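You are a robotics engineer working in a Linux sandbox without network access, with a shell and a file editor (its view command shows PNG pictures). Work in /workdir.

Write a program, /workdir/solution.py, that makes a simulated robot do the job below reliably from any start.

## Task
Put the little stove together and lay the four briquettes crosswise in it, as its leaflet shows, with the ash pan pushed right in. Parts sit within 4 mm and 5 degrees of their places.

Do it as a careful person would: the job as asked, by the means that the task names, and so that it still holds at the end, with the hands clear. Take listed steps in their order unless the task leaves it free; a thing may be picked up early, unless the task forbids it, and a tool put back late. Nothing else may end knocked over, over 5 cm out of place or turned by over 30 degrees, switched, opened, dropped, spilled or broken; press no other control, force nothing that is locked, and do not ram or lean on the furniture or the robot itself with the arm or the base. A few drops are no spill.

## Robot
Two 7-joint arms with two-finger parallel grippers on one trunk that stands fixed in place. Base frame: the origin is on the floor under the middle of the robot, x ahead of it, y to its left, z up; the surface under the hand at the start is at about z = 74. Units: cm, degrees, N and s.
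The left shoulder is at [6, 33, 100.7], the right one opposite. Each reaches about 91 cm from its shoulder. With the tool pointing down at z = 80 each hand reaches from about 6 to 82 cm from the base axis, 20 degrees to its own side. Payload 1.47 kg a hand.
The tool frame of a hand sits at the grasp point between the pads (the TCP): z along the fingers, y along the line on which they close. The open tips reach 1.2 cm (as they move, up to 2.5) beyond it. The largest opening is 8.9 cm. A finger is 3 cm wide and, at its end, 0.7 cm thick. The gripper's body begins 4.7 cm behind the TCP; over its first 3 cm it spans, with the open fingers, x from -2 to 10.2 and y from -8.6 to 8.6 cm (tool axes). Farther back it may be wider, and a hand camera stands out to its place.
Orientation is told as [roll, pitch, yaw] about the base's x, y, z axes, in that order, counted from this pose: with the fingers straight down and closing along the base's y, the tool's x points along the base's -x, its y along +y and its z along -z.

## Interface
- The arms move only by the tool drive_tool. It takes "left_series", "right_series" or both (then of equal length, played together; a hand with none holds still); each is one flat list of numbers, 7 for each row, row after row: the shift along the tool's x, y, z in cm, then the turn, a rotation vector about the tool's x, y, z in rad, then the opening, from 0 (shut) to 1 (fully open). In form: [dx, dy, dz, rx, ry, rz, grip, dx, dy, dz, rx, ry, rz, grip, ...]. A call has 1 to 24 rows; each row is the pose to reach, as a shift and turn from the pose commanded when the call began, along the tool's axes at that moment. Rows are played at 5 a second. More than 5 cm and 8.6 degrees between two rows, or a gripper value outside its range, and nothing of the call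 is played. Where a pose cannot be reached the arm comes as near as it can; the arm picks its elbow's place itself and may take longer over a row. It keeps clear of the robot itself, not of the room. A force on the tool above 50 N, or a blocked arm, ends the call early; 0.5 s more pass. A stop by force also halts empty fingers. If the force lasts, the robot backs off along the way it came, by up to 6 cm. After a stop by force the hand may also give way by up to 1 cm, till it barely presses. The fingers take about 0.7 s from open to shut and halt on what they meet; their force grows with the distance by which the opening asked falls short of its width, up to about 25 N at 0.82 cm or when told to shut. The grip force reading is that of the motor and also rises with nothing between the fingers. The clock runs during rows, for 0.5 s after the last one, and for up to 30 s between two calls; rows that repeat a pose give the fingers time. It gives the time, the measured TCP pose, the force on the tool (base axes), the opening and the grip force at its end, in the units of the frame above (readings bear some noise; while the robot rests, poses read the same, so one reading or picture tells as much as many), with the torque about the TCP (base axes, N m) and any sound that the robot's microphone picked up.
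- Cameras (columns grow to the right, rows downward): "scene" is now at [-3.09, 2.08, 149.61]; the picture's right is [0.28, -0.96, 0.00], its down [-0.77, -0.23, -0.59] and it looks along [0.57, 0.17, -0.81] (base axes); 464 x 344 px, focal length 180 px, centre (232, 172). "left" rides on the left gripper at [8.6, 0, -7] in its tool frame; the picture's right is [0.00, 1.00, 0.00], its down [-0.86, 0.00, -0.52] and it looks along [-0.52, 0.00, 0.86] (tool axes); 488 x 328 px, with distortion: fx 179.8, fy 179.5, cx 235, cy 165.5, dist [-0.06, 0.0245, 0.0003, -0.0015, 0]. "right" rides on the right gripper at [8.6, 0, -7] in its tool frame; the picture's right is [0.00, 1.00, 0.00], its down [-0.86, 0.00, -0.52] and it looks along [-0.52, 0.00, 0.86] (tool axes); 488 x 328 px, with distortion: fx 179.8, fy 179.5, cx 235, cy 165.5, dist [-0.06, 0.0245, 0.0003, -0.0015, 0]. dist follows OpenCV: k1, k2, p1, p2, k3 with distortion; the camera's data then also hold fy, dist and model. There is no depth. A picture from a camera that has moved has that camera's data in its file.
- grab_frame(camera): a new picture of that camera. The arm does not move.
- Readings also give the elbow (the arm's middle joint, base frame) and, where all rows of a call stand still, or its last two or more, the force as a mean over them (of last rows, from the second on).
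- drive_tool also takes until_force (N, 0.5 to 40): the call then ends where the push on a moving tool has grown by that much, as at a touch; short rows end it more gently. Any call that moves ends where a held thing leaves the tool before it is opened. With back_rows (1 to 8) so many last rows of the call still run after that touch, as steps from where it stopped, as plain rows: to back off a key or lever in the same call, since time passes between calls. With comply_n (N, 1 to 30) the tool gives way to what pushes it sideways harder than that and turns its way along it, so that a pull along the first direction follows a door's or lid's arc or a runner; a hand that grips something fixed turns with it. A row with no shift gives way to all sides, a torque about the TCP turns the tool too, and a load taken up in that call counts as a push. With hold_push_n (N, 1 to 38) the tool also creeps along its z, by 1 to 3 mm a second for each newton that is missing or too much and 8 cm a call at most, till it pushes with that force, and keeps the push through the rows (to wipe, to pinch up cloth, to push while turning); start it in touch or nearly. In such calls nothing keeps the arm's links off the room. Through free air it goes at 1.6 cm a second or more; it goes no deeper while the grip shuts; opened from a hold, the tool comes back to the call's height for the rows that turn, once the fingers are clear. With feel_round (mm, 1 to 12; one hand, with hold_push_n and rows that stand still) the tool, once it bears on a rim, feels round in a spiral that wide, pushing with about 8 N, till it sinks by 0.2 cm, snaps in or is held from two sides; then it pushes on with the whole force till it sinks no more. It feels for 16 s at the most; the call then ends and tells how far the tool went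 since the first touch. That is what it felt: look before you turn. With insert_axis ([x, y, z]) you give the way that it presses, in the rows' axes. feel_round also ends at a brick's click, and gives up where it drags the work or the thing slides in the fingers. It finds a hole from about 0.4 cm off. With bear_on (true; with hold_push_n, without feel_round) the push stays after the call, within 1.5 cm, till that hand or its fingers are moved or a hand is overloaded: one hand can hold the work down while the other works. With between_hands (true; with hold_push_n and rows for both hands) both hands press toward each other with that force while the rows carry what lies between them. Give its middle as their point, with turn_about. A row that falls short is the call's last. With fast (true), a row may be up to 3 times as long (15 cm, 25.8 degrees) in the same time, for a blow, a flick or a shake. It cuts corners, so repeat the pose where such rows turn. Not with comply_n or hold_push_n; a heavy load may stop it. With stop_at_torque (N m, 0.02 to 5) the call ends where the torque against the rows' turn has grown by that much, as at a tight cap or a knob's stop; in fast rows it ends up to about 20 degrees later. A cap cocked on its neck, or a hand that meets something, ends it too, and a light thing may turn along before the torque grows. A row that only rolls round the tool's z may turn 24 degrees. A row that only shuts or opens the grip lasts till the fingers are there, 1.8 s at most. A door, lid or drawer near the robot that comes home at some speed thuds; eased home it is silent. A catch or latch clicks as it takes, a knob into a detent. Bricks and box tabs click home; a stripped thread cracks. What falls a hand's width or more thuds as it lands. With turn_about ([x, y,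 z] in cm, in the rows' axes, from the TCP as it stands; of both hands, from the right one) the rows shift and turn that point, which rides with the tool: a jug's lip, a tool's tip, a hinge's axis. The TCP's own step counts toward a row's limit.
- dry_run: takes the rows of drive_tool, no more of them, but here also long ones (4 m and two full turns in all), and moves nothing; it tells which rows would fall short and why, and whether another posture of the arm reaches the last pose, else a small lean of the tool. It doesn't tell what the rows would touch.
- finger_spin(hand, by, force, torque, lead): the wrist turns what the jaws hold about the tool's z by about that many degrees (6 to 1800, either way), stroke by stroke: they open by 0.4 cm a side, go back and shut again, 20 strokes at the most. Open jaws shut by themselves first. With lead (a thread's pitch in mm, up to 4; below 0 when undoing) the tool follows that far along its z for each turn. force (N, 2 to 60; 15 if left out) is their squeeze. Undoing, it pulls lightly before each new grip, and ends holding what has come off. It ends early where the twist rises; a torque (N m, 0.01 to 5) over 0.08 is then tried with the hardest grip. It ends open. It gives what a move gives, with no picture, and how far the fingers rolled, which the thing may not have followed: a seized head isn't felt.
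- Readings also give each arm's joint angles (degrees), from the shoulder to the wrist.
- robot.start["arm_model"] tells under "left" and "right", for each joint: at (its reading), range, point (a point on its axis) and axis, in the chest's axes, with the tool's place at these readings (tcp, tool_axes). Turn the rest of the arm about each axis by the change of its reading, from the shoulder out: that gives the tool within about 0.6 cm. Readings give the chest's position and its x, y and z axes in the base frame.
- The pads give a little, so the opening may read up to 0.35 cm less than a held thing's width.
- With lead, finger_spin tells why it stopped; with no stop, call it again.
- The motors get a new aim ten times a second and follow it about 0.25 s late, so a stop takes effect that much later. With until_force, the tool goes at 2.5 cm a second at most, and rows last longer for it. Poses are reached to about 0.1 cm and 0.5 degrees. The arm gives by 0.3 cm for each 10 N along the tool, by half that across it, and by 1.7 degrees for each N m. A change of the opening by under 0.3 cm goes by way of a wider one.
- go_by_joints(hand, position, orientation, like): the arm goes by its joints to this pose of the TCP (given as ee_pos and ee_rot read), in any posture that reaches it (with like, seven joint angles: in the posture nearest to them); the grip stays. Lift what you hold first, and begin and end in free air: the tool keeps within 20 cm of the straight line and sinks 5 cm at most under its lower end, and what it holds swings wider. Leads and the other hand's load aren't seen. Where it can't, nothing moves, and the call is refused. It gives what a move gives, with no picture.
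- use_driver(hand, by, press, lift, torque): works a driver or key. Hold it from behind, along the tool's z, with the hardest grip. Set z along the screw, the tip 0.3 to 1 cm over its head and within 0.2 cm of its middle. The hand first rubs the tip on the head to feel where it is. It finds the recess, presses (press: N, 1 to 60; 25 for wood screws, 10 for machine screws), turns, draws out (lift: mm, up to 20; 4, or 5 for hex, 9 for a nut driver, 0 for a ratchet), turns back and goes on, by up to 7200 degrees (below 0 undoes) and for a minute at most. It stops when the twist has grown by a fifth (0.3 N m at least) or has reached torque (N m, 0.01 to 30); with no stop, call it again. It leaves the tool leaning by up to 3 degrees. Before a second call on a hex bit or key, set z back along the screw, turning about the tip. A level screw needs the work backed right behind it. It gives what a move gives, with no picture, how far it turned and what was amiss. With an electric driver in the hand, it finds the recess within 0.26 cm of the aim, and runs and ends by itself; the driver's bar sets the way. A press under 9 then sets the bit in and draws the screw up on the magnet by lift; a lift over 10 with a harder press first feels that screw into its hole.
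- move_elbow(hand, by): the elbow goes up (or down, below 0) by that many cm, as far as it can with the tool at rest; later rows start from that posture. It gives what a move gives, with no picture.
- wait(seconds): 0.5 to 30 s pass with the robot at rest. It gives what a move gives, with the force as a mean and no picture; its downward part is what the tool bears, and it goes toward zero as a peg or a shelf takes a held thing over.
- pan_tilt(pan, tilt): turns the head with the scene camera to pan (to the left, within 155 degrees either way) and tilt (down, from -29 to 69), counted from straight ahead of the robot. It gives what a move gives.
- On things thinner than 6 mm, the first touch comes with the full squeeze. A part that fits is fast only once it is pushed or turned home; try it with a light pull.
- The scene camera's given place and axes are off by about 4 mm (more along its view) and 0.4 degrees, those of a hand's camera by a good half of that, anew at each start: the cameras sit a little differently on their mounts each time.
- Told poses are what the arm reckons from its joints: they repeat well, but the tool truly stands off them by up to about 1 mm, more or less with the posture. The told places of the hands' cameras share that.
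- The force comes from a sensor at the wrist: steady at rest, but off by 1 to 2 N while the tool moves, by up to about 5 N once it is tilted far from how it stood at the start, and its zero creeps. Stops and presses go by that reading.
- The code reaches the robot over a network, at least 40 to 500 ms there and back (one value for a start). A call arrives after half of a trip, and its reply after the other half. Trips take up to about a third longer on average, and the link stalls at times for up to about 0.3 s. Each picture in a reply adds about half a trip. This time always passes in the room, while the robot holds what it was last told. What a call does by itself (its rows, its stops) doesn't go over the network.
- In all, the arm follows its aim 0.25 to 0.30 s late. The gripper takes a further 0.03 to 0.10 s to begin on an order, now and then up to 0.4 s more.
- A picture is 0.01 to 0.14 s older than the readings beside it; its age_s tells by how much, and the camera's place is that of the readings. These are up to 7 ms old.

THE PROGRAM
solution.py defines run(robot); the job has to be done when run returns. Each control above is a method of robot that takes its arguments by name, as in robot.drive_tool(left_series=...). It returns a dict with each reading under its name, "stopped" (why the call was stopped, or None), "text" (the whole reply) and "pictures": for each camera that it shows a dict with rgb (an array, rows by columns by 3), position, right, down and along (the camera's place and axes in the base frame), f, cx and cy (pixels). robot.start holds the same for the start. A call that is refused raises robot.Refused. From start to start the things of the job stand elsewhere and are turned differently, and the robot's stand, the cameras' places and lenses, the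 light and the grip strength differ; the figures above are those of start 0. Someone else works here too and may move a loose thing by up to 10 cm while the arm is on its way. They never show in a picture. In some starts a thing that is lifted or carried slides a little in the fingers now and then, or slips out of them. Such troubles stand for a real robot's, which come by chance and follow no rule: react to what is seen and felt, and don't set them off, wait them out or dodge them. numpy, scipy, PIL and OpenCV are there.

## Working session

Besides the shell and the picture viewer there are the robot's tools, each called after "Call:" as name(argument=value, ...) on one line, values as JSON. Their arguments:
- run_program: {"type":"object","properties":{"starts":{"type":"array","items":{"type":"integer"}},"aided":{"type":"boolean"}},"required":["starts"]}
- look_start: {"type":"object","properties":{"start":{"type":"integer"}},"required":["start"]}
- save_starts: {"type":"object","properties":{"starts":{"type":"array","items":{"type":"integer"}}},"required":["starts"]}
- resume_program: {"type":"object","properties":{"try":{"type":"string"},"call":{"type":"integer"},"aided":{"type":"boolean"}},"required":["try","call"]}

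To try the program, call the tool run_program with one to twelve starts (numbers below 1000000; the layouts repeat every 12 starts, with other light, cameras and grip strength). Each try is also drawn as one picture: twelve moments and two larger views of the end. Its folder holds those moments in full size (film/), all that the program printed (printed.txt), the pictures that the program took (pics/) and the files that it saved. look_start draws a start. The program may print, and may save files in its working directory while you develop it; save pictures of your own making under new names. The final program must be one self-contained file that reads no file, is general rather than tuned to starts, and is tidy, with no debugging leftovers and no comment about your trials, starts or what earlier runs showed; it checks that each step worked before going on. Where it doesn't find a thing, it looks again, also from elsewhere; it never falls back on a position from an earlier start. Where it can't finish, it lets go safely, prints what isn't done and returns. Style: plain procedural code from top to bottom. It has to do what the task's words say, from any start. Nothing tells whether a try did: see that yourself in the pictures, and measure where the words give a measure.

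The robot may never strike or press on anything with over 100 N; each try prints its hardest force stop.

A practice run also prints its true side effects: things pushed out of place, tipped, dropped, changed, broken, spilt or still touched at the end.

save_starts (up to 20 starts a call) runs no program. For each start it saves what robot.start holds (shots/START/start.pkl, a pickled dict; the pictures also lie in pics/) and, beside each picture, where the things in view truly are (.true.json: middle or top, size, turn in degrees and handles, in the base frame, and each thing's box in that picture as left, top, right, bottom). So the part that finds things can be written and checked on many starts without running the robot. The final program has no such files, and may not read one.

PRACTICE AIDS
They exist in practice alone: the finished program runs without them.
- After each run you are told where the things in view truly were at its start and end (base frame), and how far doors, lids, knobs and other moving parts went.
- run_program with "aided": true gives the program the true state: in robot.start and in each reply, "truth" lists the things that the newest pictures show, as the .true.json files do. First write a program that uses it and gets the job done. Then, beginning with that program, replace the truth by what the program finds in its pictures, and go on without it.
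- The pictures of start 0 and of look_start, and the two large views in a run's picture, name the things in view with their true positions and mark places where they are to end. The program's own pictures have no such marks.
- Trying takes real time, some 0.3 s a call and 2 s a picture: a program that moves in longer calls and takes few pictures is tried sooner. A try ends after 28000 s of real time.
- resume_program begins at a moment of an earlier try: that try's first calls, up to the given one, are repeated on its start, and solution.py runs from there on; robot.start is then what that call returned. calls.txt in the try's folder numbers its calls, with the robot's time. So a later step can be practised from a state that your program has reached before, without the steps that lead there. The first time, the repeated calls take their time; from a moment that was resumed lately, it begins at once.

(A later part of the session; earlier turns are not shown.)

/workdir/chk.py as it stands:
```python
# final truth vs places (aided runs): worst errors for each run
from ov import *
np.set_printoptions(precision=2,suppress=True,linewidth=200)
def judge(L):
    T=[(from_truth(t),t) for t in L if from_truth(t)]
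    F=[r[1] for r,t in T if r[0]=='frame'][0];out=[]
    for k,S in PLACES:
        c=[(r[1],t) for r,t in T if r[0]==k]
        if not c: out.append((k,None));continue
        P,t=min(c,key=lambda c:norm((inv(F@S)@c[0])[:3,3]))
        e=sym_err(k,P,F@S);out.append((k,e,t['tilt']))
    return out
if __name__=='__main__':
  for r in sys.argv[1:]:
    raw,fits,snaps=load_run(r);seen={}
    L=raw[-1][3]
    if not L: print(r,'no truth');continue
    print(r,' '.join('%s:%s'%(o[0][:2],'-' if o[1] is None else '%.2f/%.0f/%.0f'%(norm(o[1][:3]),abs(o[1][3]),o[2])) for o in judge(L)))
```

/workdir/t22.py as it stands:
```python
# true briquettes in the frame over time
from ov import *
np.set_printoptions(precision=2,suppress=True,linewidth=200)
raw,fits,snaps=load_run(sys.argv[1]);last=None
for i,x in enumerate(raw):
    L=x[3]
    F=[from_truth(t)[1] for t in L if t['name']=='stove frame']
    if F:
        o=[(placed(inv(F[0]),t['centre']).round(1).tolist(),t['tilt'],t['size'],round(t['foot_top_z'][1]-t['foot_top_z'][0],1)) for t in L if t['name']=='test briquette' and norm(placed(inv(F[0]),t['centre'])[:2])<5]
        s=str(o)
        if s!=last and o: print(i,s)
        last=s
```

```bash
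cd /workdir; cat src/e_plan.py; cat hooks.py; cat ln.sh lg.sh
```

```text
# ---------------------------------------------------------------- choosing grasps

# kind: where the fingertips close on it, its width there, the opening to come with,
# and how far the tool may lean along the part and across it
GRIPS = {"pan": ((-2.9, 0, 0.35), 1.5, 4.0, 10, 3), "grate": ((0, 0, 0.72), 0.7, 3.0, 10, 3),
         "briquette": ((0, 0, 1.25), 3.5, 4.7, 30, 16), "pot rest": ((0, 0, 0.15), 1.8, 3.6, 15, 4),
         "narrow tile": ((0, 0, 6.6), 1.2, 2.4, 20, 7), "wide tile": ((0, 0, 6.6), 1.2, 2.4, 20, 7)}
OVERHEAD = 17.5   # height over the bench at which things are carried
PAN_RUN = 14.2    # how far in front of its place the pan starts
TOUCH, FAR = 100, 1000   # the costs of a grasp at which the hand touches something, or is out of reach


def raised(T, height):
    return pose((0, 0, height)) @ T


@functools.cache
def hand_skin(width):
    return skin(hand_boxes(width), 0.7)


def strain(hand, T):
    """A cost for being near the end of the arm's reach or of the wrist's roll."""
    spare, roll = posture(hand, T)
    return 2 * max(2.5 - spare, 0) ** 2 + FAR * (spare < 0.3) + (max(abs(roll) - 130, 0) / 8) ** 2 + abs(roll) / 300


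def crowding(T, width, others):
    """A cost for the hand coming close to things."""
    points = placed(T, hand_skin(width))
    cost = min(np.sum(points[:, 2] - TABLE < at_cells(state["clutter"], points)) / 8, 40)
    for boxes, P in others:
        local = placed(inv(P), points)
        near = local[((local > boxes[:, 0].min(0) - 1) & (local < boxes[:, 1].max(0) + 1)).all(1)]
        if len(near):
            distance = distance_to(boxes, near).min()
            cost += 8 * max(1 - distance, 0) ** 2 + TOUCH * (distance < 0.03)
    return cost


def way_in(kind, goal, built):
    """The part's poses from over its goal down to it."""
    start = goal @ pose((-PAN_RUN, 0, 0)) if kind == "pan" and built else goal
    top = TABLE + OVERHEAD - goal[2, 3]
    return [raised(start, height) for height in np.linspace(top, 0, 6)] + [goal]


def best_goal(hand, part, grip, goal, built):
    """Of the ways round in which the part may lie at its goal, the one that suits this grip best."""
    options, others = [], things(part)
    for flip in flips(part["kind"]):
        tools = [T @ grip for T in way_in(part["kind"], goal @ flat(0, 0, 0, flip), built)]
        cost = max(strain(hand, T) for T in tools[1:])
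        if cost < FAR:
            cost += max(crowding(T, GRIPS[part["kind"]][1] + 0.6, others) for T in tools[2:])
        options.append((cost, flip))
    return min(options)


def backed_off(T, distance):
    """The tool's pose, drawn back upward in the plane of its fingers."""
    return pose(distance * unit(UP - T[:3, 1] * T[2, 1])) @ T


def best_grasp(part, goal, built):
    """Cost, hand, the tool's pose on the part as it comes to grip, and once it has gripped."""
    site, width, wide, most, most_across = GRIPS[part["kind"]]
    round_part = part["kind"] == "briquette"
    pivot = pose((0, 0, 1.75) if round_part else site)
    others, options = things(part), []
    for hand, flip, lean, slide in itertools.product(HANDS, (0, 180), np.arange(-most, most + 1, 5.0),
                                                     (0, -2, 2) if round_part else (0,)):
        square = (pose(site, (0, 0, flip)) @ pose((slide + np.clip(-0.04 * lean, -0.8, 0.8), 0, 0), (0, lean, 0))
                  @ DOWN @ pose((0, 0, -tip_reach(width) - 1.5 * np.tan(np.radians(abs(lean))))))
        for across in np.linspace(-most_across, most_across, 9):
            pick = pivot @ pose(turn=(across, 0, 0)) @ inv(pivot) @ square
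            tools = [backed_off(part["pose"] @ pick, distance) for distance in (0, 2, 4.5)]
            cost = 6 * (lean / most) ** 2 + 6 * abs(across / most_across) + abs(slide) + strain(hand, tools[2])
            options.append((cost, hand, pick, pick if round_part else square, tools))
    best, placing = (np.inf,), {}
    for cost, hand, pick, grip, tools in sorted(options, key=lambda option: option[0]):
        if cost > min(best[0], FAR):
            break
        cost += max(crowding(T, wide, others) for T in tools)
        if cost < best[0]:
            if (hand, id(grip)) not in placing:
                placing[hand, id(grip)] = best_goal(hand, part, grip, goal, built)[0]
            best = min(best, (cost + placing[hand, id(grip)], hand, pick, grip), key=lambda option: option[0])
    return best


# ---------------------------------------------------------------- choosing where the frame stands

# Level poses are pairs of complex numbers here: a position and a heading.
POSTS = np.array([7.3 + 6.5j, -7.3 + 6.5j, 7.3 - 6.5j, -7.3 - 6.5j])
REACH = {"pan": 68, "grate": 67, "briquette": 69, "narrow tile": 66, "wide tile": 66, "pot rest": 68}
TRAIL = 14.5   # drawn by a post, the frame follows like a trailer of this length
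FIXED = 1 << 20


def level(T):
    return complex(*T[:2, 3]), complex(*T[:2, 0])


def lifted(position, heading):
    return flat(position.real, position.imag, TABLE, np.degrees(np.angle(heading)))


def at_level(grid, points):
    return at_cells(grid, np.stack([points.real, points.imag], -1))


def drawn(position, heading, post, pull):
    """The frame's pose after a post has been drawn by a straight pull."""
    angle = np.angle(heading * post / pull)
    turned = heading * np.exp(1j * (2 * np.arctan(np.tan(angle / 2) * np.exp(-abs(pull) / TRAIL)) - angle))
    return position + pull + (heading - turned) * post, turned


def frame_outline():
    corners = np.array([8.6 + 7.8j, 8.6 - 7.8j, 6.2 - 7.8j, 6.2 - 11.3j, 0.8 - 11.3j, 0.8 - 12.8j])
    corners = np.concatenate([corners, -corners[::-1].conj()])
    return np.concatenate([np.linspace(a, b, int(abs(b - a) / 1.2) + 1, endpoint=False)
                           for a, b in zip(corners, np.roll(corners, -1))])


def pan_corridor():
    return np.array([x + 1j * y for x in np.linspace(-6.6, 6.6, 11) for y in np.arange(-11.3, -28, -1.2)
                     if y > -23 or abs(x) < 3])


def beyond_reach(position, heading, places):
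    """By how many cm the worst of these places lies too far for the hands that can fetch its part."""
    worst = np.zeros(np.shape(position))
    for kind, seat in places:
        spots = np.array([-10.7j, -(10.7 + PAN_RUN) * 1j] if kind == "pan" else [level(seat)[0]])
        spots = np.asarray(position)[..., None] + np.asarray(heading)[..., None] * spots
        for part in (p for p in parts if p["kind"] == kind and not p["built"]):
            far = {hand: norm((part["pose"][:3, 3] - SHOULDER[hand])[:2]) for hand in HANDS}
            over = [np.maximum(abs(spots - complex(*SHOULDER[hand][:2])) - REACH[kind], 26 - spots.real).max(-1)
                    for hand in HANDS if far[hand] <= max(min(far.values()), 66)]
            worst = np.maximum(worst, np.min(over, axis=0))
    return worst


def obstacle_map():
    """For each bench cell, one bit for each loose part that lies there, and FIXED for the rest."""
    position, heading = level(frame_pose())
    bits = np.where((cv2.dilate(state["clutter"], np.ones((5, 5))) > 0) | (BENCH[..., 0] > SHELF_EDGE), FIXED, 0)
    room = np.full(bits.shape, 9.0)
    for i, part in enumerate(parts):
        if not part["built"]:
            distance = footprint(part["kind"], part["pose"])
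            margin = np.clip(at_level(distance, position + heading * frame_outline()).min() - 0.45, 0, 0.9)
            bits |= np.where(distance <= margin, FIXED if "tile" in part["kind"] else 1 << i, 0)
            room = np.minimum(room, distance) if part["kind"] != "pan" else room
    for T in state["rack"]:
        bits |= np.where(footprint("narrow tile", T) <= 0.9, FIXED, 0)
    return bits, room


def in_pans_way(bits, position, heading):
    pans = sum(1 << i for i, part in enumerate(parts) if part["kind"] == "pan")
    corridor = np.asarray(position)[..., None] + np.asarray(heading)[..., None] * pan_corridor()
    return np.bitwise_or.reduce(at_level(bits, corridor), axis=-1) & ~pans


def plan_frame(needed, later):
    """Up to three pulls that bring the places within reach, and the parts that lie in the way."""
    bits, room = obstacle_map()
    outline, farthest = frame_outline(), max(frame_pose()[0, 3], 60) + 1
    lengths, ways = np.arange(1.5, 25, 1.5), np.exp(1j * np.radians(np.arange(0, 360, 15)))
    shoulders = np.array([complex(*SHOULDER[hand][:2]) for hand in HANDS])

    def judge(position, heading, hit, effort):
        if needed[0][0] == "pan":
            hit = hit | in_pans_way(bits, position, heading)
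        gap = at_level(room, position[:, None] + heading[:, None] * outline).min(1)
        return (effort + 25 * sum((hit >> i) & 1 for i in range(len(parts))) + 1000 * (hit >= FIXED)
                + 30 * beyond_reach(position, heading, needed) + np.minimum(3 * beyond_reach(position, heading, later), 15)
                + 2.5 * np.maximum(5 - gap, 0)), hit

    position, heading = level(frame_pose())
    cost, hit = judge(np.array([position]), np.array([heading]), np.array([0]), 0.0)
    best, beam = (cost[0], hit[0], []), [(position, heading, 0, 0.0, [])]
    for _ in range(3):
        grown = []
        for (position, heading, swept, effort, pulls), post in itertools.product(beam, POSTS):
            pull = ways[abs(np.angle(heading * post / ways)) < np.radians(115), None] * lengths
            to, turned = drawn(position, heading, post, pull)
            touched = np.bitwise_or.reduce(at_level(bits, to[..., None] + turned[..., None] * outline), axis=2)
            touched = np.bitwise_or.accumulate(touched, axis=1) | swept
            hitch = position + heading * post
            far = np.maximum(abs((hitch + pull)[..., None] - shoulders), abs(hitch - shoulders)).min(2)
            keep = (touched < FIXED) & (far < 67) & (to.real < farthest) & (abs(pull) > 2)
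            if keep.any():
                pull, to, turned, touched = pull[keep], to[keep], turned[keep], touched[keep]
                spent = effort + 7 + 0.3 * abs(pull)
                cost, hit = judge(to, turned, touched, spent)
                grown += [(cost[i], hit[i], (to[i], turned[i], touched[i], spent[i], pulls + [(post, pull[i])]))
                          for i in np.argsort(cost)[:40:2]]
        grown.sort(key=lambda option: option[0])
        if grown and grown[0][0] < best[0]:
            best = (*grown[0][:2], grown[0][2][4])
        beam = [option[2] for option in grown[:80:2]]
    if best[1] >= FIXED:
        raise Trouble("there is no room to slide the pan in")
    return best[2], [part for i, part in enumerate(parts) if best[1] >> i & 1]


def free_spots(part, pulls=()):
    """Poses to put a part aside, clear of all else and of where the frame is going; the best first."""
    if "tile" in part["kind"]:
        return [T for T in state["rack"] if all(p is part or gap(T, p["pose"])[0] > 1.5 for p in parts)]
    position, heading = level(frame_pose())
    used = [position + heading * frame_outline()]
    for post, pull in pulls:
        used += [p + h * frame_outline() for p, h in zip(*drawn(position, heading, post, pull * np.linspace(0.1, 1, 10)))]
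        position, heading = drawn(position, heading, post, pull)
    used = np.concatenate(used + [position + heading * pan_corridor()] * (0 in open_steps()))
    room = cv2.distanceTransform((state["clutter"] == 0).astype(np.uint8), cv2.DIST_L2, 5) * CELL
    room = np.min([room] + [footprint(p["kind"], p["pose"]) for p in parts if p is not part], axis=0)
    body, options = skin(SHAPES[part["kind"]], 1.5), []
    now, facing = level(part["pose"])
    for x, y, turn in itertools.product(range(30, 68, 2), range(-44, 45, 2), (0, 45, 90, 135)):
        T = lifted(complex(x, y), facing * np.exp(1j * np.radians(turn)))
        points = placed(T, body)
        gap = at_cells(room, points).min()
        if gap > 1.5 and points[:, 0].min() > 26:
            gap = min(gap, abs((points[::4, 0] + 1j * points[::4, 1])[:, None] - used[::2]).min() - 1)
            options.append((6 * max(6 - gap, 0) + 100 * (gap < 1) + 0.5 * abs(complex(x, y) - now) + turn / 45, T))
    return [T for _, T in sorted(options, key=lambda option: option[0])[:400]]


# ---- dev hooks
import pickle, time, sys, traceback
np.set_printoptions(precision=2, suppress=True, linewidth=220)
_LOG = open('log.txt', 'w'); _raw = []; _fits = []; _n = [0]; _truth = [None]; _snaps = []
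def _p(*a):
    print('%6.1f' % state['reading']['time_s'], *a, file=_LOG, flush=True)
def _from_truth(t):
    n=t['name'];x,y,z=t['centre'];a=t['yaw'];z0=t['foot_top_z'][0]
    if n=='stove frame': return 'frame',flat(x,y,z0,a)@pose((0,1.75,0)),t['tilt']
    if n=='ash pan': return 'pan',flat(x,y,z0,a+90)@pose((-4.1,0,0)),t['tilt']
    if n=='pot rest': return 'pot rest',flat(x,y,z0,a+90)@pose((0,-2.03,0)),t['tilt']
    k={'grate':'grate','test briquette':'briquette','narrow clay tile':'narrow tile','wide clay tile':'wide tile'}.get(n)
    if k: return k,flat(x,y,z0,a),t['tilt']
def _err(kind, T):
    tr = _truth[0]
    if not tr: return ''
    tr = tr['things'] if isinstance(tr, dict) else tr
    c = [r for r in map(_from_truth, tr) if r and r[0] == kind]
    if not c: return 'no truth'
    _, B, tilt = min(c, key=lambda r: norm(r[1][:3,3]-T[:3,3]))
    D = inv(B) @ T; a = yaw_of(D)
    if kind not in ('frame','pan','pot rest'): a = (a+90) % 180 - 90
    return 'ERR %s %.1f tilt %.1f/%s' % (D[:3,3], a, np.degrees(np.arccos(min(T[2,2],1))), tilt)
_call0 = call
def call(control, **a):
    _n[0] += 1
    r = _call0(control, **a)
    hand = a.get('hand') or ('left' if 'left_series' in a else 'right')
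    o = {k: v for k, v in a.items() if 'series' not in k and k not in ('hand','like','orientation')}
    rows = len(a.get(hand+'_series', [])) // 7
    _p('#%d' % _n[0], control[:5], hand[0], rows, o or '', np.array(r[hand+'_ee_pos']), np.round(r[hand+'_ee_rot'],1), 'F', np.round(r[hand+'_wrist_force'],1), 'T', np.round(r[hand+'_torque'],2), 'op', r[hand+'_opening'],
       'J', np.round(r[hand+'_joint angles']).astype(int)[[2,3,6]], r['stopped'] or '', [l for l in r['text'].split('\n') if 'sound' in l.lower() or 'short' in l.lower()] or '')
    return r
def snapshot(hand):
    _n[0] += 1
    r = state['robot'].grab_frame(camera=hand)
    _truth[0] = r.get('truth')
    _raw.append((hand, r['pictures'][hand], opening(hand), _truth[0]))
    _p('#%d' % _n[0], 'look', hand, 'view', len(_raw) - 1)
    return r['pictures'][hand]
_look0 = look
def look(hand):
    v = _look0(hand); v['id'] = len(_raw) - 1
    return v
_fit0 = fit
def fit(kind, T, views, spread, others=(), about=None, riders=(), calibrate=False):
    mount = dict(state['mount']); t = time.process_time()
    R, share = _fit0(kind, T, views, spread, others, about, riders, calibrate)
    who = sys._getframe(1).f_code.co_name
    if who == 'try_pose': who = sys._getframe(2).f_code.co_name.replace('<genexpr>', 'find_fallen')
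    if who == 'fit_frame': who = sys._getframe(2).f_code.co_name
    if who not in ('find_frame', 'find_on_bench'):
        _fits.append(dict(kind=kind, T=T, ids=[v['id'] for v in views], spread=spread, others=list(others), about=about, riders=riders, R=R, share=share, mount=mount, who=who))
        D = inv(T) @ R
        _p('   fit%d' % (len(_fits)-1), who, kind, 'share %.2f' % share, 'moved', D[:3,3], turn_of(D), _err(kind, R), '%.1fs' % (time.process_time()-t))
        if calibrate: _p('   mounts', [np.r_[M[:3,3], turn_of(M)] for M in state['mount'].values()])
    return R, share
def _wrap(name):
    f = globals()[name]
    def g(*a, **k):
        _p('>>', name, *[x if isinstance(x, (str, int, complex)) else x.get('kind') if isinstance(x, dict) else '' for x in a])
        r = f(*a, **k)
        if name == 'survey':
            _p('   found', r, [(p['kind'][:2], *np.round(p['pose'][:2,3],1).tolist(), round(yaw_of(p['pose']))) for p in parts])
        if name in ('survey', 'build_in'):
            _snaps.append((name, _n[0], {k: (dict(v) if isinstance(v, dict) else v) for k, v in state.items() if k not in ('robot', 'reading')}, [dict(p) for p in parts]))
        return r
    globals()[name] = g
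for _name in ('survey', 'build_in', 'take', 'line_up', 'release', 'pull_frame', 'set_aside', 'calibrate', 'slide_in', 'lower_in', 'let_go', 'check_stove', 'put_down', 'push_pan', 'find_fallen'):
    if _name in globals(): _wrap(_name)
_misfit0 = misfit
def misfit(part, goal):
    r = _misfit0(part, goal); D = inv(goal) @ part['pose']; _p('   misfit %.2f' % r, D[:3,3], turn_of(D)); return r
_off0 = off_place
def off_place(part, step):
    r = _off0(part, step); _p('   off_place', step, part['kind'], '%.2f %.1f' % r); return r
_grasp0 = best_grasp
def best_grasp(part, goal, built):
    t = time.process_time(); r = _grasp0(part, goal, built)
    _p('   grasp', part['kind'], part['pose'][:2,3], '%.1f' % r[0], *([r[1], 'lean %.0f' % np.degrees(np.arcsin(r[2][2,0])), 'x %.1f' % r[2][0,3], 'across %.0f' % np.degrees(np.arcsin(r[2][2,1]))] if len(r) > 1 else []), '%.1fs' % (time.process_time()-t)); return r
_print0 = print
def print(*a, **k):
    _print0(*a, **k)
    if 'file' not in k: _p('PRINT', *a)
_run0 = run
def run(robot):
    t = time.process_time()
    try:
        _run0(robot)
    except Exception:
        _p(traceback.format_exc()); print(traceback.format_exc().strip().split('\n')[-1])
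    _p('cpu', time.process_time() - t)
    _p('calls', _n[0])
    pickle.dump((_raw, _fits, _snaps, state['wood']), open('data.pkl', 'wb'))
_print0 = lambda *a, **k: None if 'file' not in k and 'ooking' in a[0] else __import__('builtins').print(*a, **k)
#!/bin/bash
# ln.sh run from to
sed -n "$2,$3p" /workdir/runs/$1/log.txt | grep -v " look \|File\|~~" | sed -e 's/  */ /g' -e "s/{'until_force': \([0-9.]*\)}/uf\1/" -e 's/\[ /[/g' -e 's/ \]/]/g' -e 's/the force on the tool changed.*/FORCE/' -e 's/; the commanded pose.*//' -e 's/ T \[[^]]*\]//' -e 's/ drive / /' -e 's/measure_//' -e 's/ [0-9.]*s$//' -e 's/ J \[[^]]*\]//' | cut -c1-200
#!/bin/bash
# lg.sh run from-pattern [nth] [count]
awk -v p="$2" -v n="${3:-1}" '$0~p{k++} k>=n' /workdir/runs/$1/log.txt | grep -v " look \|File\|~~" | sed -e 's/  */ /g' -e "s/{'until_force': \([0-9.]*\)}/uf\1/" -e 's/\[ /[/g' -e 's/ \]/]/g' -e 's/the force on the tool changed.*/FORCE/' -e 's/; the commanded pose.*//' -e 's/ T \[[^]]*\]//' -e 's/ drive / /' -e 's/measure_//' -e 's/ [0-9.]*s$//' | head -${4:-40} | cut -c1-200
```

```bash
cd /workdir; cat src/c_vision.py
```

```text
# ---------------------------------------------------------------- pictures

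CAMERA = pose((8.56, 0, -7.03), (0, -31.15, 0)) @ pose(turn=(0, 0, 90))   # in the tool's frame

# kind: its colour, the heights at which its outline is sought, and how true its shape is
LOOKS = {"frame": ("blue", (0.5, 4.9, 13.5), 0.03), "pan": ("steel", (1.5,), 0.04), "grate": ("dark", (0.6,), 0.03),
         "briquette": ("dark", (1.75,), 0.12), "pot rest": ("dark", (0.9,), 0.03),
         "narrow tile": ("beige", (8.5,), 0.06), "wide tile": ("red", (8.5,), 0.06)}


def ramp(x, zero, one):
    return np.clip((x - zero) / (one - zero), 0, 1)


def camera(view):
    return view["told"] @ state["mount"][view["hand"]]


def pixels(view, points):
    """Projects points given in the camera's frame."""
    depth = np.maximum(points[..., 2], 0.3)
    x, y = points[..., 0] / depth, points[..., 1] / depth
    fx, fy, cx, cy, k1, k2, p1, p2, k3 = view["lens"]
    r = np.minimum(x * x + y * y, 4)
    s = 1 + r * (k1 + r * (k2 + r * k3))
    return np.stack([fx * (x * s + 2 * p1 * x * y + p2 * (r + 2 * x * x)) + cx,
                     fy * (y * s + p1 * (r + 2 * y * y) + 2 * p2 * x * y) + cy], -1)


def sample(image, uv, method=cv2.INTER_LINEAR):
    """Reads an image at a list or a grid of pixels; it is 0 outside."""
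    if uv.ndim == 2:
        return sample(image, uv[:, None], method)[:, 0]
    return cv2.remap(image, np.clip(uv, -9, 9999).astype(np.float32), None, method)


def seen_at(view, image, points):
    return sample(image, pixels(view, placed(inv(camera(view)), points)))


def uncovered(view, things):
    """A mask of the pixels that show none of the things' boxes."""
    mask = np.ones(view["image"].shape[:2], np.uint8)
    for boxes, T in things:
        for piece in boxes:
            points = placed(inv(camera(view)) @ T, skin(piece[None], 3))
            points = points[points[:, 2] > np.maximum(0.3 * norm(points[:, :2], axis=1), 1)]
            if len(points):
                cv2.fillConvexPoly(mask, cv2.convexHull(np.rint(pixels(view, points)).astype(np.int32)), 0)
    return cv2.erode(mask, np.ones((5, 5)), borderValue=0).astype(np.float32)


def view_of(hand, picture, width):
    told = pose(picture["position"])
    told[:3, :3] = Rotation.from_matrix(np.array([picture["right"], picture["down"], picture["along"]]).T).as_matrix()
    view = {"hand": hand, "told": told, "image": cv2.GaussianBlur(picture["rgb"].astype(np.float32), (0, 0), 0.5),
            "lens": (picture["f"], picture.get("fy", picture["f"]), picture["cx"], picture["cy"],
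                     *picture.get("dist", np.zeros(5)))}
    view["clear"] = uncovered(view, [(hand_boxes(width)[:-2], told @ inv(CAMERA))])
    return view


def look(hand):
    view = view_of(hand, snapshot(hand), opening(hand))
    note_tool(hand, view["told"] @ inv(CAMERA), 0.4)
    return view


def snapshot(hand):
    return state["robot"].grab_frame(camera=hand)["pictures"][hand]


def log_colour(view):
    return np.log(cv2.GaussianBlur(view["image"], (0, 0), 0.6) + 4)


def learn_wood(hand, views):
    """Takes the bench's colour in this camera as the measure for all other colours."""
    bench = np.array([(x, y, TABLE) for x in range(35, 75) for y in range(-30, 30)], float)
    tones = np.concatenate([seen_at(view, log_colour(view), bench)[seen_at(view, view["clear"], bench) > 0.9]
                            for view in views])
    state["wood"][hand] = np.median(tones[tones[:, 0] - tones[:, 2] > 0.2], axis=0)


def colour(view, name):
    """For each pixel, how well it matches a named colour, from 0 to 1."""
    if "wood" not in view:
        r, g, b = np.moveaxis(log_colour(view) - state["wood"][view["hand"]], 2, 0)
        warm, green, light = r - b, g - (r + b) / 2, (r + g + b) / 3
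        blue = ramp(warm, -0.75, -1.05)
        grey = ramp(warm + 0.35 * np.minimum(light + 0.3, 0), -0.2, -0.45) * ramp(green, 0.03, 0)
        grey *= ramp(warm, -1.25, -0.95)
        red = ramp(green, -0.08, -0.16) * ramp(warm, 0, 0.2)
        view.update(blue=blue, dark=grey * ramp(light, 0.1, -0.1), steel=np.maximum(grey * ramp(light, -0.5, 0), red),
                    beige=ramp(green, -0.01, 0.02) * ramp(green - 0.2 * warm, 0.03, 0.06) * ramp(light, -1.5, 0.6),
                    red=red * ramp(light, -2, 0), wood=ramp(abs(warm), 0.18, 0.08) * ramp(abs(green), 0.05, 0.025))
    return view[name]


# ---------------------------------------------------------------- fitting a shape to pictures

def in_sight(view, points, others):
    """Which points lie in the picture, hidden neither by the hand nor by other things."""
    seen = seen_at(view, view["clear"], points) > 0.9
    for boxes, T in others:
        seen[seen] = ~hides(boxes, placed(inv(T), camera(view)[:3, 3]), placed(inv(T), points[seen]))
    return seen


def visible_edges(kind, T, view, others):
    """Edge points that the view shows, their directions, and on which sides the part lies."""
    to_camera = inv(camera(view)) @ T
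    eye = inv(to_camera)[:3, 3]
    if kind == "briquette":
        hull = cv2.convexHull(pixels(view, placed(to_camera, BRIQUETTE_SKIN)).astype(np.float32), returnPoints=False)
        corners = BRIQUETTE_SKIN[hull[:, 0]]
        runs = [(a + (b - a) * (i + 0.5) / n, unit(b - a)) for a, b in zip(corners, np.roll(corners, -1, 0))
                for n in [int(norm(b - a) / 0.3) + 1] for i in range(n)]
        points, directions = np.moveaxis(np.array(runs), 1, 0)
    else:
        points, directions = edges(kind)
        every = slice(None, None, 2 if norm(eye) > 30 and len(points) > 1000 else 1)
        points, directions = points[every], directions[every]
    keep = in_sight(view, placed(T, points), others)
    keep &= norm(np.cross(directions, unit(points - eye)), axis=1) > 0.3
    points, directions = points[keep], directions[keep]
    across = unit(np.cross(directions, points - eye))
    margin = 0.6 if kind == "briquette" else 0.15
    sides = np.array([hides(SHAPES[kind], eye, eye + 3 * (points + s * margin * across - eye)) for s in (1, -1)]).T
    if kind == "briquette":
        inward = (across * ((0, 0, 1.75) - points)).sum(1)
        sides = np.array([inward > 0, inward <= 0]).T
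    return points, directions, sides


def edge_evidence(kind, T, view, others, about, span, play):
    """Across each visible edge: the picture's contrast, and how the edge moves with part and camera."""
    points, directions, sides = visible_edges(kind, T, view, others)
    if len(points) < 5:
        return None
    to_camera = inv(camera(view)) @ T
    q = placed(to_camera, points)
    uv = pixels(view, q)
    along = unit(pixels(view, placed(to_camera, points + 0.01 * directions)) - uv)
    normal = along[:, ::-1] * (1, -1)
    rate = np.stack([((pixels(view, q + 0.01 * e) - uv) * normal).sum(1) / 0.01 for e in np.eye(3)], 1)
    to_about = inv(about) @ camera(view)
    push = rate @ to_about[:3, :3].T
    J = np.zeros((len(q), 18))
    J[:, :6] = np.c_[push, np.radians(np.cross(placed(to_about, q), push))]
    J[:, 6 + 6 * HANDS.index(view["hand"]):][:, :6] = -np.c_[rate, np.radians(np.cross(q, rate))]

    line = uv[:, None] + np.arange(-span - 2, span + 2.1, 0.5)[:, None] * normal[:, None]
    tones = sum(sample(view["image"], line + s * along[:, None], cv2.INTER_CUBIC) for s in (-1, 0, 1)) / 3
    contrast = norm(tones[:, 5:-3] - tones[:, 3:-5], axis=2) * sample(view["clear"], line[:, 4:-4])
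    own = ramp(sample(colour(view, LOOKS[kind][0]), line), 0, 0.5)
    inside, outside = (np.maximum(own[:, 8:] * s[:, :1], own[:, :-8] * s[:, 1:]) for s in (sides, ~sides))
    own = inside * (1 - 0.7 * outside * (LOOKS[kind][0] != "dark"))

    offsets = uv[:, None] - uv
    apart = abs((offsets * normal[:, None]).sum(2))
    crowded = ((apart > 0.4) & (apart < 2.6) & (norm(offsets, axis=2) < 4.5) & (abs(normal @ normal.T) > 0.8)).any(1)
    error = np.hypot(0.3, max(LOOKS[kind][2], play) * norm(rate, axis=1)) * np.where(crowded, 3, 1)
    in_line = ((apart < 2) & (abs(normal @ normal.T) > 0.95)).sum(1)
    return J, contrast, 0.3 + 0.7 * own, error, 4 / (5 + in_line), ~sides.all(1)


def best_twist(J, strength, spread, span):
    """Of many twists within the spread, the one that puts most edges on contrast."""
    few = slice(None, None, len(J) // 500 + 1)
    J, strength = J[few, :6], strength[few]
    best, rows = np.zeros(6), np.arange(len(J))
    for scale in (1, 0.3, 0.1):
        blur = max(0.1 * scale * np.median(norm(J * spread, axis=1)), 0.5)
        soft = cv2.GaussianBlur(strength.astype(np.float32), (0, 1), 2 * blur)
        twists = best + SCATTER * spread * scale
        at = np.clip(np.rint(2 * (twists @ J.T + span)).astype(int), 0, 4 * span)
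        best = twists[np.argmax(soft[rows, at].mean(1) * (1 - 0.01 * ((twists / spread) ** 2).sum(1)))]
    return best


SCATTER = np.vstack([np.zeros(6), np.random.default_rng(0).normal(size=(4000, 6))])


def fit(kind, T, views, spread, others=(), about=None, riders=(), calibrate=False):
    """Fits a part's pose to the pictures, and with calibrate also the cameras' mounts.

    spread is how far the pose may be off, along and about the axes of about (or its own).
    others may hide the part; riders are kinds and poses on the part that move with it.
    Returns the pose and the share of its outline that the pictures bear out.
    """
    about, pieces = T if about is None else about, [(kind, np.eye(4)), *riders]
    spread = np.concatenate([spread, np.tile(np.repeat([0.2, 0.4], 3), 2) * (1 if calibrate else 1e-4)])
    total, share = np.zeros(18), 0.0
    for span in (36, 8, 4):
        hiding = [*others, *[(solid(name), T @ seat) for name, seat in pieces]]
        evidence = [e for name, seat in pieces for view in views
                    if (e := edge_evidence(name, T @ seat, view, hiding, about, span, 0.12 * (name != kind)))]
        if not evidence:
            return T, 0.0
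        J, contrast, own, error, worth, outline = (np.concatenate(column) for column in zip(*evidence))
        twist = np.zeros(18)
        if span > 8:
            twist[:6] = best_twist(J, np.minimum(contrast, 25) * own * (worth / error)[:, None] ** 0.5, spread[:6], span)
        else:
            left, middle, right = contrast[:, :-2], contrast[:, 1:-1], contrast[:, 2:]
            peaks = ((middle >= left) & (middle > right)) * np.sqrt(middle) * own[:, 1:-1]
            places = np.arange(0.5 - span, span - 0.4, 0.5) + 0.25 * (left - right) / np.minimum(left + right - 2 * middle, -1e-3)
            rows = np.arange(len(J))
            for loose in np.array([1, 0.6, 0.3, 0.1]) * span / 4:
                width = np.minimum(error, 1.5) + loose
                pick = np.argmax(peaks * np.exp(-0.5 * ((places - (J @ twist)[:, None]) / (2 * width[:, None])) ** 2), 1)
                offset = places[rows, pick]
                firm = ramp(middle[rows, pick], 3, 14) * own[rows, pick + 1] * (peaks[rows, pick] > 0)
                for _ in range(3):
                    weight = worth * firm / error ** 2 / (1 + ((offset - J @ twist) / width) ** 2) ** 2
                    twist = np.linalg.solve((J.T * weight) @ J + np.diag(spread ** -2.0),
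                                            (J.T * weight) @ offset - total / spread ** 2)
            borne = (abs(offset - J @ twist) < 0.3 + 1.2 * np.minimum(error, 1.5)) * ramp(firm, 0.1, 0.5)
            counts = np.where(outline, 1, 0.4)
            share = borne @ counts / (counts.sum() + 8)
        total += twist
        step = about @ pose(twist[:3], twist[3:6]) @ inv(about)
        T, about = step @ T, step @ about
        for hand, change in zip(HANDS, twist[6:].reshape(2, 6) * calibrate):
            state["mount"][hand] = state["mount"][hand] @ pose(change[:3], change[3:])
    return T, share


def on_table(shift, turn, height=0.05):
    """The spread of a pose that can only slide and turn on a level surface."""
    return np.array([shift, shift, height, 0.1, 0.1, turn])


# ---------------------------------------------------------------- finding parts

CELL = 0.4
BENCH = np.stack(np.meshgrid(np.arange(18, 94, CELL), np.arange(-66, 70, CELL), indexing="ij"), -1)


def bench_points(height):
    return np.dstack([BENCH, np.full(BENCH.shape[:2], TABLE + height)])


def seen_from_above(name, views, masks, height):
    """For each bench cell, how well the pictures agree on the colour at that height."""
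    points = bench_points(height)
    total, weights = 0, 1e-9
    for view, mask in zip(views, masks):
        rays = camera(view)[:3, 3] - points
        weight = seen_at(view, mask, points) * (np.maximum(rays[..., 2], 0) / norm(rays, axis=2)) ** 4
        total = total + weight * np.log1p(8 * seen_at(view, colour(view, name), points))
        weights = weights + weight
    return (np.expm1(total / weights) / 8).astype(np.float32)


def map_bench(views):
    """Marks the cells on and close round the wooden bench; things farther off are no part of the job."""
    wood = seen_from_above("wood", views, [view["clear"] for view in views], 0) > 0.4
    labels = cv2.connectedComponents(cv2.morphologyEx(wood.astype(np.uint8), cv2.MORPH_OPEN, np.ones((5, 5))))[1]
    sizes = np.bincount(labels.ravel())[1:]
    if sizes.sum() < 5000:
        raise Trouble("the bench is not in sight")
    cells = BENCH[np.isin(labels, 1 + np.flatnonzero(sizes > 0.1 * sizes.max()))]
    state["bench"] = ((BENCH > cells.min(0) - 11) & (BENCH < cells.max(0) + 11)).all(2)


def candidates(kind, views, others, base, count):
    """Scores and level poses at which the part's colour, seen from above, has the part's outline."""
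    name, heights, _ = LOOKS[kind]
    masks = [view["clear"] * uncovered(view, others) for view in views]
    cells = np.stack(np.meshgrid(*[np.arange(-40, 41) * CELL] * 2, [0], indexing="ij"), -1).reshape(-1, 3)
    yaws = np.arange(0, 360 // len(flips(kind)), 4)
    scores, found = np.zeros((len(yaws), *BENCH.shape[:2])), []
    for height in heights:
        plan = seen_from_above(name, views, masks, base + height)
        flattened = SHAPES[kind][SHAPES[kind][:, 1, 2] > height - 1.4] * (1, 1, 0) + [(0, 0, -9), (0, 0, 9)]
        for score, yaw in zip(scores, yaws):
            outside = distance_to(flattened, placed(flat(0, 0, 0, -yaw), cells)).reshape(81, 81)
            inner, ring = ramp(outside, 0.2, -0.2), ramp(outside, -0.2, 0.2) * (outside < 1.1)
            score += cv2.filter2D(plan, -1, inner / inner.sum() - ring / ring.sum()) * state["bench"]
    for _ in range(count):
        k, i, j = np.unravel_index(scores.argmax(), scores.shape)
        if scores[k, i, j] < 0.1:
            break
        found.append((scores[k, i, j], flat(*BENCH[i, j], TABLE + base, yaws[k])))
        scores[abs(wrap((yaws - yaws[k]) * 360 / (yaws[-1] + 4))) < 50, max(i - 6, 0):i + 7, max(j - 6, 0):j + 7] = 0
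    return found


def footprint(kind, T):
    """Distance of each bench cell from the part, seen from above."""
    free = np.ones(BENCH.shape[:2], np.uint8)
    free[cells_of(placed(T, skin(SHAPES[kind], CELL)))] = 0
    return cv2.distanceTransform(free, cv2.DIST_L2, 5) * CELL


def things(*but):
    """Boxes and poses of all that is known, but for the named parts."""
    known = [(solid(p["kind"]), p["pose"]) for p in parts if all(p is not q for q in but)]
    return known + [(RACK_SLOT, T) for T in state["rack"]] + SHELF


def frame_pose():
    return parts[0]["pose"]


def open_steps():
    return [step for step in range(len(PLACES)) if all(p["step"] != step for p in parts)]


def set_frame(F):
    """Notes a new pose of the frame; what is built in goes along."""
    change = F @ inv(frame_pose())
    for part in parts:
        if part["built"]:
            part["pose"] = change @ part["pose"]


def fit_frame(F, views, spread, calibrate=False):
    """Fits the frame together with the tiles and rests that cover it."""
    built = [p for p in parts[1:] if p["built"]]
    riders = [PLACES[p["step"]] for p in built if LAYERS[p["step"]] > 3]
    inside = [(solid(p["kind"]), F @ inv(frame_pose()) @ p["pose"]) for p in built if LAYERS[p["step"]] <= 3]
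    return fit("frame", F, views, spread, things(*parts[:1], *built) + inside, None, riders, calibrate)


def find_frame(views):
    """Finds the frame. The first time, the two cameras' mounts are measured on it as well."""
    first, results = not parts, []
    if not first:
        F, share = fit_frame(frame_pose(), views, on_table(0.4, 2))
        if share > 0.72:
            set_frame(F)
            return True
    for score, F in candidates("frame", views, [], 0, 6):
        if first:
            state["mount"] = {hand: np.eye(4) for hand in HANDS}
        for spread in (on_table(0.6, 3), on_table(0.2, 1)):
            F, share = fit_frame(F, views, spread, first)
        results.append((0.5 * score + share, share, F, dict(state["mount"])))
    if not results or max(r[1] for r in results) < 0.6:
        return False
    _, _, F, state["mount"] = max(results, key=lambda r: r[0])
    if first:
        parts.append({"kind": "frame", "pose": F, "built": True, "step": None})
    set_frame(F)
    return True


def missing_kinds():
    """A kind for each part that has not been found."""
    kinds = [kind for kind, _ in PLACES]
    for part in parts[1:]:
        kinds.remove(part["kind"])
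    return kinds


@functools.cache
def core(kind):
    """Points a little way inside a part."""
    inset = np.minimum(0.25, 0.45 * np.diff(SHAPES[kind], axis=1)) * [[1], [-1]]
    return skin(SHAPES[kind] + inset, 1)


def roughness(T, views):
    """How uneven the pictures are where a briquette would lie; a true one is plain."""
    points, slopes = placed(T, skin(np.array(box((-3.8, 3.8), (-0.7, 0.7), (1.5, 2.6))), 0.3)), [[1]]
    for view in views:
        slope = norm(np.gradient(log_colour(view).mean(2)), axis=0)
        slopes.append(seen_at(view, slope, points)[in_sight(view, points, things())])
    return np.concatenate(slopes).mean()


def try_pose(kind, T, views):
    """Fits a part near any pose. Nothing bears it out where something known takes up that room."""
    for scale in (1, 0.3):
        T, share = fit(kind, T, views, scale * np.array([0.6, 0.6, 0.4, 3, 3, 5]), things())
    if kind == "briquette":
        T = T @ pose((0, 0, 1.75), (-np.degrees(np.arctan2(T[2, 1], T[2, 2])), 0, 0)) @ pose((0, 0, -1.75))
    shared = max(np.mean(distance_to(boxes, placed(inv(P) @ T, core(kind))) < -0.1) for boxes, P in things())
    false = shared > 0.1 or kind == "briquette" and share > 0.5 and roughness(T, views) > 0.06
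    return share * (not false), T


def add_part(kind, T):
    parts.append({"kind": kind, "pose": T, "built": False, "step": None})


def find_on_bench(views):
    """Finds the parts that stand the right way up on the bench or in the rack."""
    slots, state["rack"] = state["rack"], []
    for kind in ("pan", "grate", "narrow tile", "wide tile", "pot rest", "briquette"):
        results, racked = [], "tile" in kind
        if kind in missing_kinds():
            for score, T in candidates(kind, views, things()[:1], 0.8 * racked, missing_kinds().count(kind) + 5):
                T, share = fit(kind, T, views, on_table(0.5, 3), things() + [(RACK_SLOT, T)] * racked)
                results.append((score + share, T))
        for value, T in sorted(results, key=lambda r: -r[0]):
            body = placed(T, skin(SHAPES[kind], 1))
            shared = np.mean([distance_to(boxes, placed(inv(P), body)) < 0.3 for boxes, P in things()], axis=1)
            if kind in missing_kinds() and value > 0.95 and shared.max() < 0.15:
                add_part(kind, T)
                state["rack"] += [T] * racked
    if all(any(gap(T, slot)[0] < 1.5 for slot in slots) for T in state["rack"]):
        state["rack"] = slots


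def still_lost(former):
    """Of the parts known before, one by one those that have not turned up again."""
    for part in former:
        same = [p for p in parts if p["kind"] == part["kind"] and gap(p["pose"], part["pose"])[0] < 1]
        if part["kind"] in missing_kinds() and not same:
            yield part


def find_again(part, views):
    """Looks for a part round the pose at which it was last known."""
    share, T = try_pose(part["kind"], part["pose"], views)
    if share > 0.6:
        add_part(part["kind"], T)


def unexplained(name, views, middle):
    """For each cell of the space round a spot, how well the pictures agree on a new thing of this colour."""
    alike = [(solid(p["kind"]), p["pose"]) for p in parts if LOOKS[p["kind"]][0] == name]
    space = np.stack(np.mgrid[-60:61, -60:61, 0:48], -1).reshape(121, -1, 3) * CELL + (*middle, TABLE)
    total, count = 0, 1
    for view in views:
        marks = np.where(colour(view, name) > 0.3, uncovered(view, alike), -0.5 - 2 * uncovered(view, things()))
        seen = seen_at(view, np.dstack([marks * view["clear"], view["clear"]]), space)
        total, count = total + seen[..., 0], count + seen[..., 1]
    return (total / count).reshape(121, 121, 48)


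def height_map():
    """For each bench cell, how high the known things stand there."""
    tops = np.zeros(BENCH.shape[:2], np.float32)
    for boxes, T in things()[:-len(SHELF)]:
        points = placed(T, skin(boxes, 0.3))
        np.maximum.at(tops, cells_of(points), points[:, 2] - TABLE)
    return cv2.erode(tops, np.ones((2, 2)))


def find_fallen(part, views):
    """Looks for a part in any pose, lying on other things, round the spot where it was lost."""
    kind, middle, rng = part["kind"], part["pose"][:2, 3], np.random.default_rng(len(views))
    volume, tops = unexplained(LOOKS[kind][0], views, middle), height_map()
    centre = core(kind).mean(0)
    body = rng.permutation(core(kind))[:200] - centre

    def settle(spots, turns):
        points = body @ turns.as_matrix().transpose(0, 2, 1) + np.pad(spots, ((0, 0), (0, 1)))[:, None]
        heights = (at_cells(tops, points) - points[..., 2]).max(1) + 0.25
        points[..., 2] += heights[:, None]
        cells = np.clip(np.rint((points - (*middle, 0)) / CELL).astype(int) + (60, 60, 0), 0, (120, 120, 47))
        return volume[tuple(np.moveaxis(cells, 2, 0))].mean(1) - (turns.apply(UP)[:, 2] < 0.3), heights

    count, keep = 30000, 60
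    tilts = rng.normal(size=(count, 3)) * (1, 1, 0) * rng.choice([3, 10, 20, 30], (count, 1))
    yaws = yaw_of(part["pose"]) + rng.normal(size=(count, 1)) * rng.choice([10, 40, 180], (count, 1))
    turns = Rotation.from_rotvec(yaws * UP, degrees=True) * Rotation.from_rotvec(tilts, degrees=True)
    spots = middle + rng.normal(size=(count, 2)) * rng.choice([2, 5, 9], (count, 1))
    best = np.argsort(-settle(spots, turns)[0])[:keep]
    for scale in np.geomspace(1, 0.08, 12):
        jitter = rng.normal(size=(keep, 120, 5)) * scale * (np.arange(120) > 0)[:, None]
        best, jitter = np.repeat(best, 120), jitter.reshape(-1, 5)
        spots, turns = spots[best] + 1.2 * jitter[:, :2], turns[best] * Rotation.from_rotvec(0.2 * jitter[:, 2:])
        scores, heights = settle(spots, turns)
        best = scores.reshape(keep, 120).argmax(1) + 120 * np.arange(keep)
    guesses = []
    for i in best[np.argsort(-scores[best])]:
        T = pose((*spots[i], TABLE + heights[i]), turns[i].as_rotvec(degrees=True)) @ pose(-centre)
        if len(guesses) < 8 and all(apart(kind, T, other @ flat(0, 0, 0, flip)) > 1.5 for other in guesses for flip in flips(kind)):
            guesses.append(T)
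    share, T = max((try_pose(kind, T, views) for T in guesses), key=lambda result: result[0])
    if share > 0.55:
        add_part(kind, T)


def map_clutter(views):
    """For each bench cell, up to what height something unknown may stand there."""
    masks = [view["clear"] * uncovered(view, things()[:-len(SHELF)]) for view in views]
    taken = np.min([footprint(p["kind"], p["pose"]) for p in parts], axis=0) > 2
    taken &= BENCH[..., 0] < SHELF_EDGE - 0.5
    state["clutter"] = np.zeros(BENCH.shape[:2])
    for height in np.arange(0, 17, 2.0):
        points = bench_points(height)
        seen = np.array([seen_at(view, mask, points) > 0.9 for view, mask in zip(views, masks)])
        wood = np.array([seen_at(view, colour(view, "wood"), points) > 0.5 for view in views])
        taken &= (seen & wood).sum(0) < 0.4 * seen.sum(0)
        state["clutter"][cv2.morphologyEx(taken.astype(np.uint8), cv2.MORPH_OPEN, np.ones((2, 2))) > 0] = height + 1


def cells_of(points):
    cells = np.clip(np.rint((points[..., :2] - BENCH[0, 0]) / CELL).astype(int), 0, np.array(BENCH.shape[:2]) - 1)
    return cells[..., 0], cells[..., 1]


def at_cells(grid, points):
    """Reads a map of the bench at level positions."""
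    return grid[cells_of(points)]
```

```bash
cd /workdir; python t22.py 017_start27 2>&1 | head -50; grep -n ">> build_in\|PRINT" runs/017_start27/log.txt | head -30
```

```text
52 [([0.1, 2.7, 18.9], 0, [10.0, 3.5, 3.5], 3.5)]
53 [([-0.1, 2.6, 7.8], 0, [10.0, 3.5, 3.5], 3.5)]
54 [([-0.2, 2.6, 6.7], 0, [10.0, 3.5, 3.5], 3.5)]
58 [([-0.2, -2.8, 18.9], 5, [10.0, 3.5, 3.5], 3.8), ([-0.2, 2.6, 6.7], 0, [10.0, 3.5, 3.5], 3.5)]
59 [([-0.1, -2.8, 7.7], 6, [10.0, 3.5, 3.5], 3.8), ([-0.2, 2.6, 6.7], 0, [10.0, 3.5, 3.5], 3.5)]
60 [([-0.0, -2.6, 7.8], 6, [10.0, 3.5, 3.5], 3.8), ([-0.2, 2.6, 6.7], 0, [10.0, 3.5, 3.5], 3.5)]
61 [([-0.1, -2.3, 6.7], 0, [10.0, 3.5, 3.5], 3.5), ([-0.2, 2.6, 6.7], 0, [10.0, 3.5, 3.5], 3.5)]
139 [([-0.1, -3.0, 6.7], 0, [10.0, 3.5, 3.5], 3.5), ([-0.1, 2.4, 6.7], 0, [10.0, 3.5, 3.5], 3.5)]
140 [([0.0, -3.0, 6.7], 0, [10.0, 3.5, 3.5], 3.5), ([-0.1, 2.4, 6.8], 0, [10.0, 3.5, 3.5], 3.4)]
153 [([-0.0, -3.1, 6.8], 2, [10.0, 3.5, 3.5], 3.6), ([-0.1, 2.4, 6.8], 0, [10.0, 3.5, 3.5], 3.4)]
154 [([-0.1, -3.0, 6.7], 0, [10.0, 3.5, 3.5], 3.5), ([-0.1, 2.4, 6.8], 0, [10.0, 3.5, 3.5], 3.4)]
167 [([-0.1, -3.1, 6.8], 2, [10.0, 3.5, 3.5], 3.6), ([-0.1, 2.4, 6.8], 0, [10.0, 3.5, 3.5], 3.4)]
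168 [([-0.1, -3.0, 6.7], 0, [10.0, 3.5, 3.5], 3.5), ([-0.1, 2.4, 6.8], 0, [10.0, 3.5, 3.5], 3.4)]
181 [([-0.0, -3.1, 6.8], 5, [10.0, 3.5, 3.5], 3.8), ([-0.1, 2.4, 6.8], 0, [10.0, 3.5, 3.5], 3.4)]
182 [([-0.1, -3.0, 6.7], 0, [10.0, 3.5, 3.5], 3.5), ([-0.1, 2.4, 6.8], 0, [10.0, 3.5, 3.5], 3.4)]
208 [([-0.1, -3.2, 6.9], 6, [10.0, 3.5, 3.5], 3.9), ([-0.1, 2.4, 6.8], 0, [10.0, 3.5, 3.5], 3.4)]
209 [([-0.0, -2.9, 6.7], 0, [10.0, 3.5, 3.5], 3.5), ([-0.1, 2.4, 6.8], 0, [10.0, 3.5, 3.5], 3.4)]
222 [([-0.1, -3.1, 6.8], 2, [10.0, 3.5, 3.5], 3.6), ([-0.1, 2.4, 6.8], 0, [10.0, 3.5, 3.5], 3.4)]
223 [([-0.1, -3.0, 6.7], 0, [10.0, 3.5, 3.5], 3.5), ([-0.1, 2.4, 6.8], 0, [10.0, 3.5, 3.5], 3.4)]
236 [([-0.2, -3.2, 6.8], 4, [10.0, 3.5, 3.5], 3.8), ([-0.1, 2.4, 6.8], 0, [10.0, 3.5, 3.5], 3.4)]
237 [([0.6, -3.0, 19.1], 4, [10.0, 3.5, 3.5], 3.9), ([-0.1, 2.4, 6.8], 0, [10.0, 3.5, 3.5], 3.4)]
238 [([0.5, -2.8, 7.9], 4, [10.0, 3.5, 3.5], 3.9), ([-0.1, 2.4, 6.8], 0, [10.0, 3.5, 3.5], 3.4)]
239 [([0.6, -2.7, 8.1], 4, [10.0, 3.5, 3.5], 3.9), ([-0.1, 2.4, 6.8], 0, [10.0, 3.5, 3.5], 3.4)]
240 [([0.5, -2.6, 6.7], 0, [10.0, 3.5, 3.5], 3.5), ([-0.1, 2.4, 6.8], 0, [10.0, 3.5, 3.5], 3.4)]
76: 155.4 >> build_in 0
160: 288.8 >> build_in 1
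222: 335.3 >> build_in 2
266: 389.6 >> build_in 3
312: 439.2 PRINT Looking again, as the briquette does not sit right.
354: 497.9 >> build_in 3
361: 529.0 PRINT Looking again, as the briquette is not where it was.
402: 584.8 >> build_in 3
413: 621.1 PRINT Looking again, as the briquette is not where it was.
455: 680.5 >> build_in 3
466: 716.5 PRINT Looking again, as the briquette is not where it was.
510: 775.7 >> build_in 3
521: 815.3 PRINT Looking again, as the briquette is not where it was.
565: 875.0 >> build_in 3
576: 914.6 PRINT Looking again, as the briquette is not where it was.
637: 973.0 >> build_in 3
656:1021.5 PRINT Looking again, as the fingers missed the briquette.
698:1078.4 >> build_in 3
717:1121.5 PRINT Looking again, as the fingers missed the briquette.
759:1180.5 >> build_in 3
778:1224.6 PRINT Looking again, as the fingers missed the briquette.
820:1284.5 >> build_in 3
839:1330.9 PRINT Looking again, as the fingers missed the briquette.
881:1389.6 >> build_in 3
892:1426.8 PRINT Looking again, as the briquette is not where it was.
934:1484.3 >> build_in 3
953:1532.1 PRINT Looking again, as the fingers missed the briquette.
995:1589.7 >> build_in 3
1014:1631.5 PRINT Looking again, as the fingers missed the briquette.
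1056:1689.6 >> build_in 3
```

```bash
cd /workdir; for s in 23 24 25 26 28 29 30; do echo == $s; grep PRINT runs/017_start$s/log.txt; done; python chk.py runs/017_start2{3,4,5,6,8,9} 2>&1 | tail -30
```

```text
== 23
 935.3 PRINT Looking again, as the wide tile does not go down into its place.
1182.7 PRINT The stove is together.
== 24
 137.1 PRINT Looking again, as the pan slipped out of the fingers.
 802.7 PRINT The stove is together.
== 25
 676.4 PRINT The stove is together.
== 26
 505.7 PRINT Looking again, as the narrow tile is not where it was.
 573.6 PRINT Looking again, as the narrow tile is not where it was.
 862.4 PRINT The stove is together.
== 28
 743.0 PRINT The stove is together.
== 29
 762.8 PRINT The stove is together.
== 30
 577.7 PRINT Looking again, as the narrow tile slipped out of the fingers.
 822.5 PRINT Looking again, as the pot rest slipped out of the fingers.
 913.9 PRINT Looking again, as the pot rest slipped out of the fingers.
1029.1 PRINT Looking again, as the fingers met something on their way to the pot rest.
1110.8 PRINT Looking again, as the fingers met something on their way to the pot rest.
1189.4 PRINT Looking again, as the fingers met something on their way to the pot rest.
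1267.5 PRINT Looking again, as the pot rest is not where it was.
1353.5 PRINT Looking again, as the fingers met something on their way to the pot rest.
1430.8 PRINT Looking again, as the fingers met something on their way to the pot rest.
1513.1 PRINT Looking again, as the fingers met something on their way to the pot rest.
1591.8 PRINT Looking again, as the pot rest is not where it was.
1675.5 PRINT Looking again, as the pot rest is not where it was.
1762.7 PRINT Looking again, as the fingers met something on their way to the pot rest.
1842.1 PRINT Looking again, as the pot rest is not where it was.
1850.0 PRINT Not in place: pot rest
Traceback (most recent call last):
  File "/workdir/chk.py", line 15, in <module>
    raw,fits,snaps=load_run(r);seen={}
                   ~~~~~~~~^^^
  File "/workdir/ov.py", line 5, in load_run
    raw,fits,snaps,wood=pickle.load(open(f'/workdir/runs/{r}/data.pkl','rb'))
                                    ~~~~^^^^^^^^^^^^^^^^^^^^^^^^^^^^^^^^^^^^
FileNotFoundError: [Errno 2] No such file or directory: '/workdir/runs/runs/017_start23/data.pkl'
```

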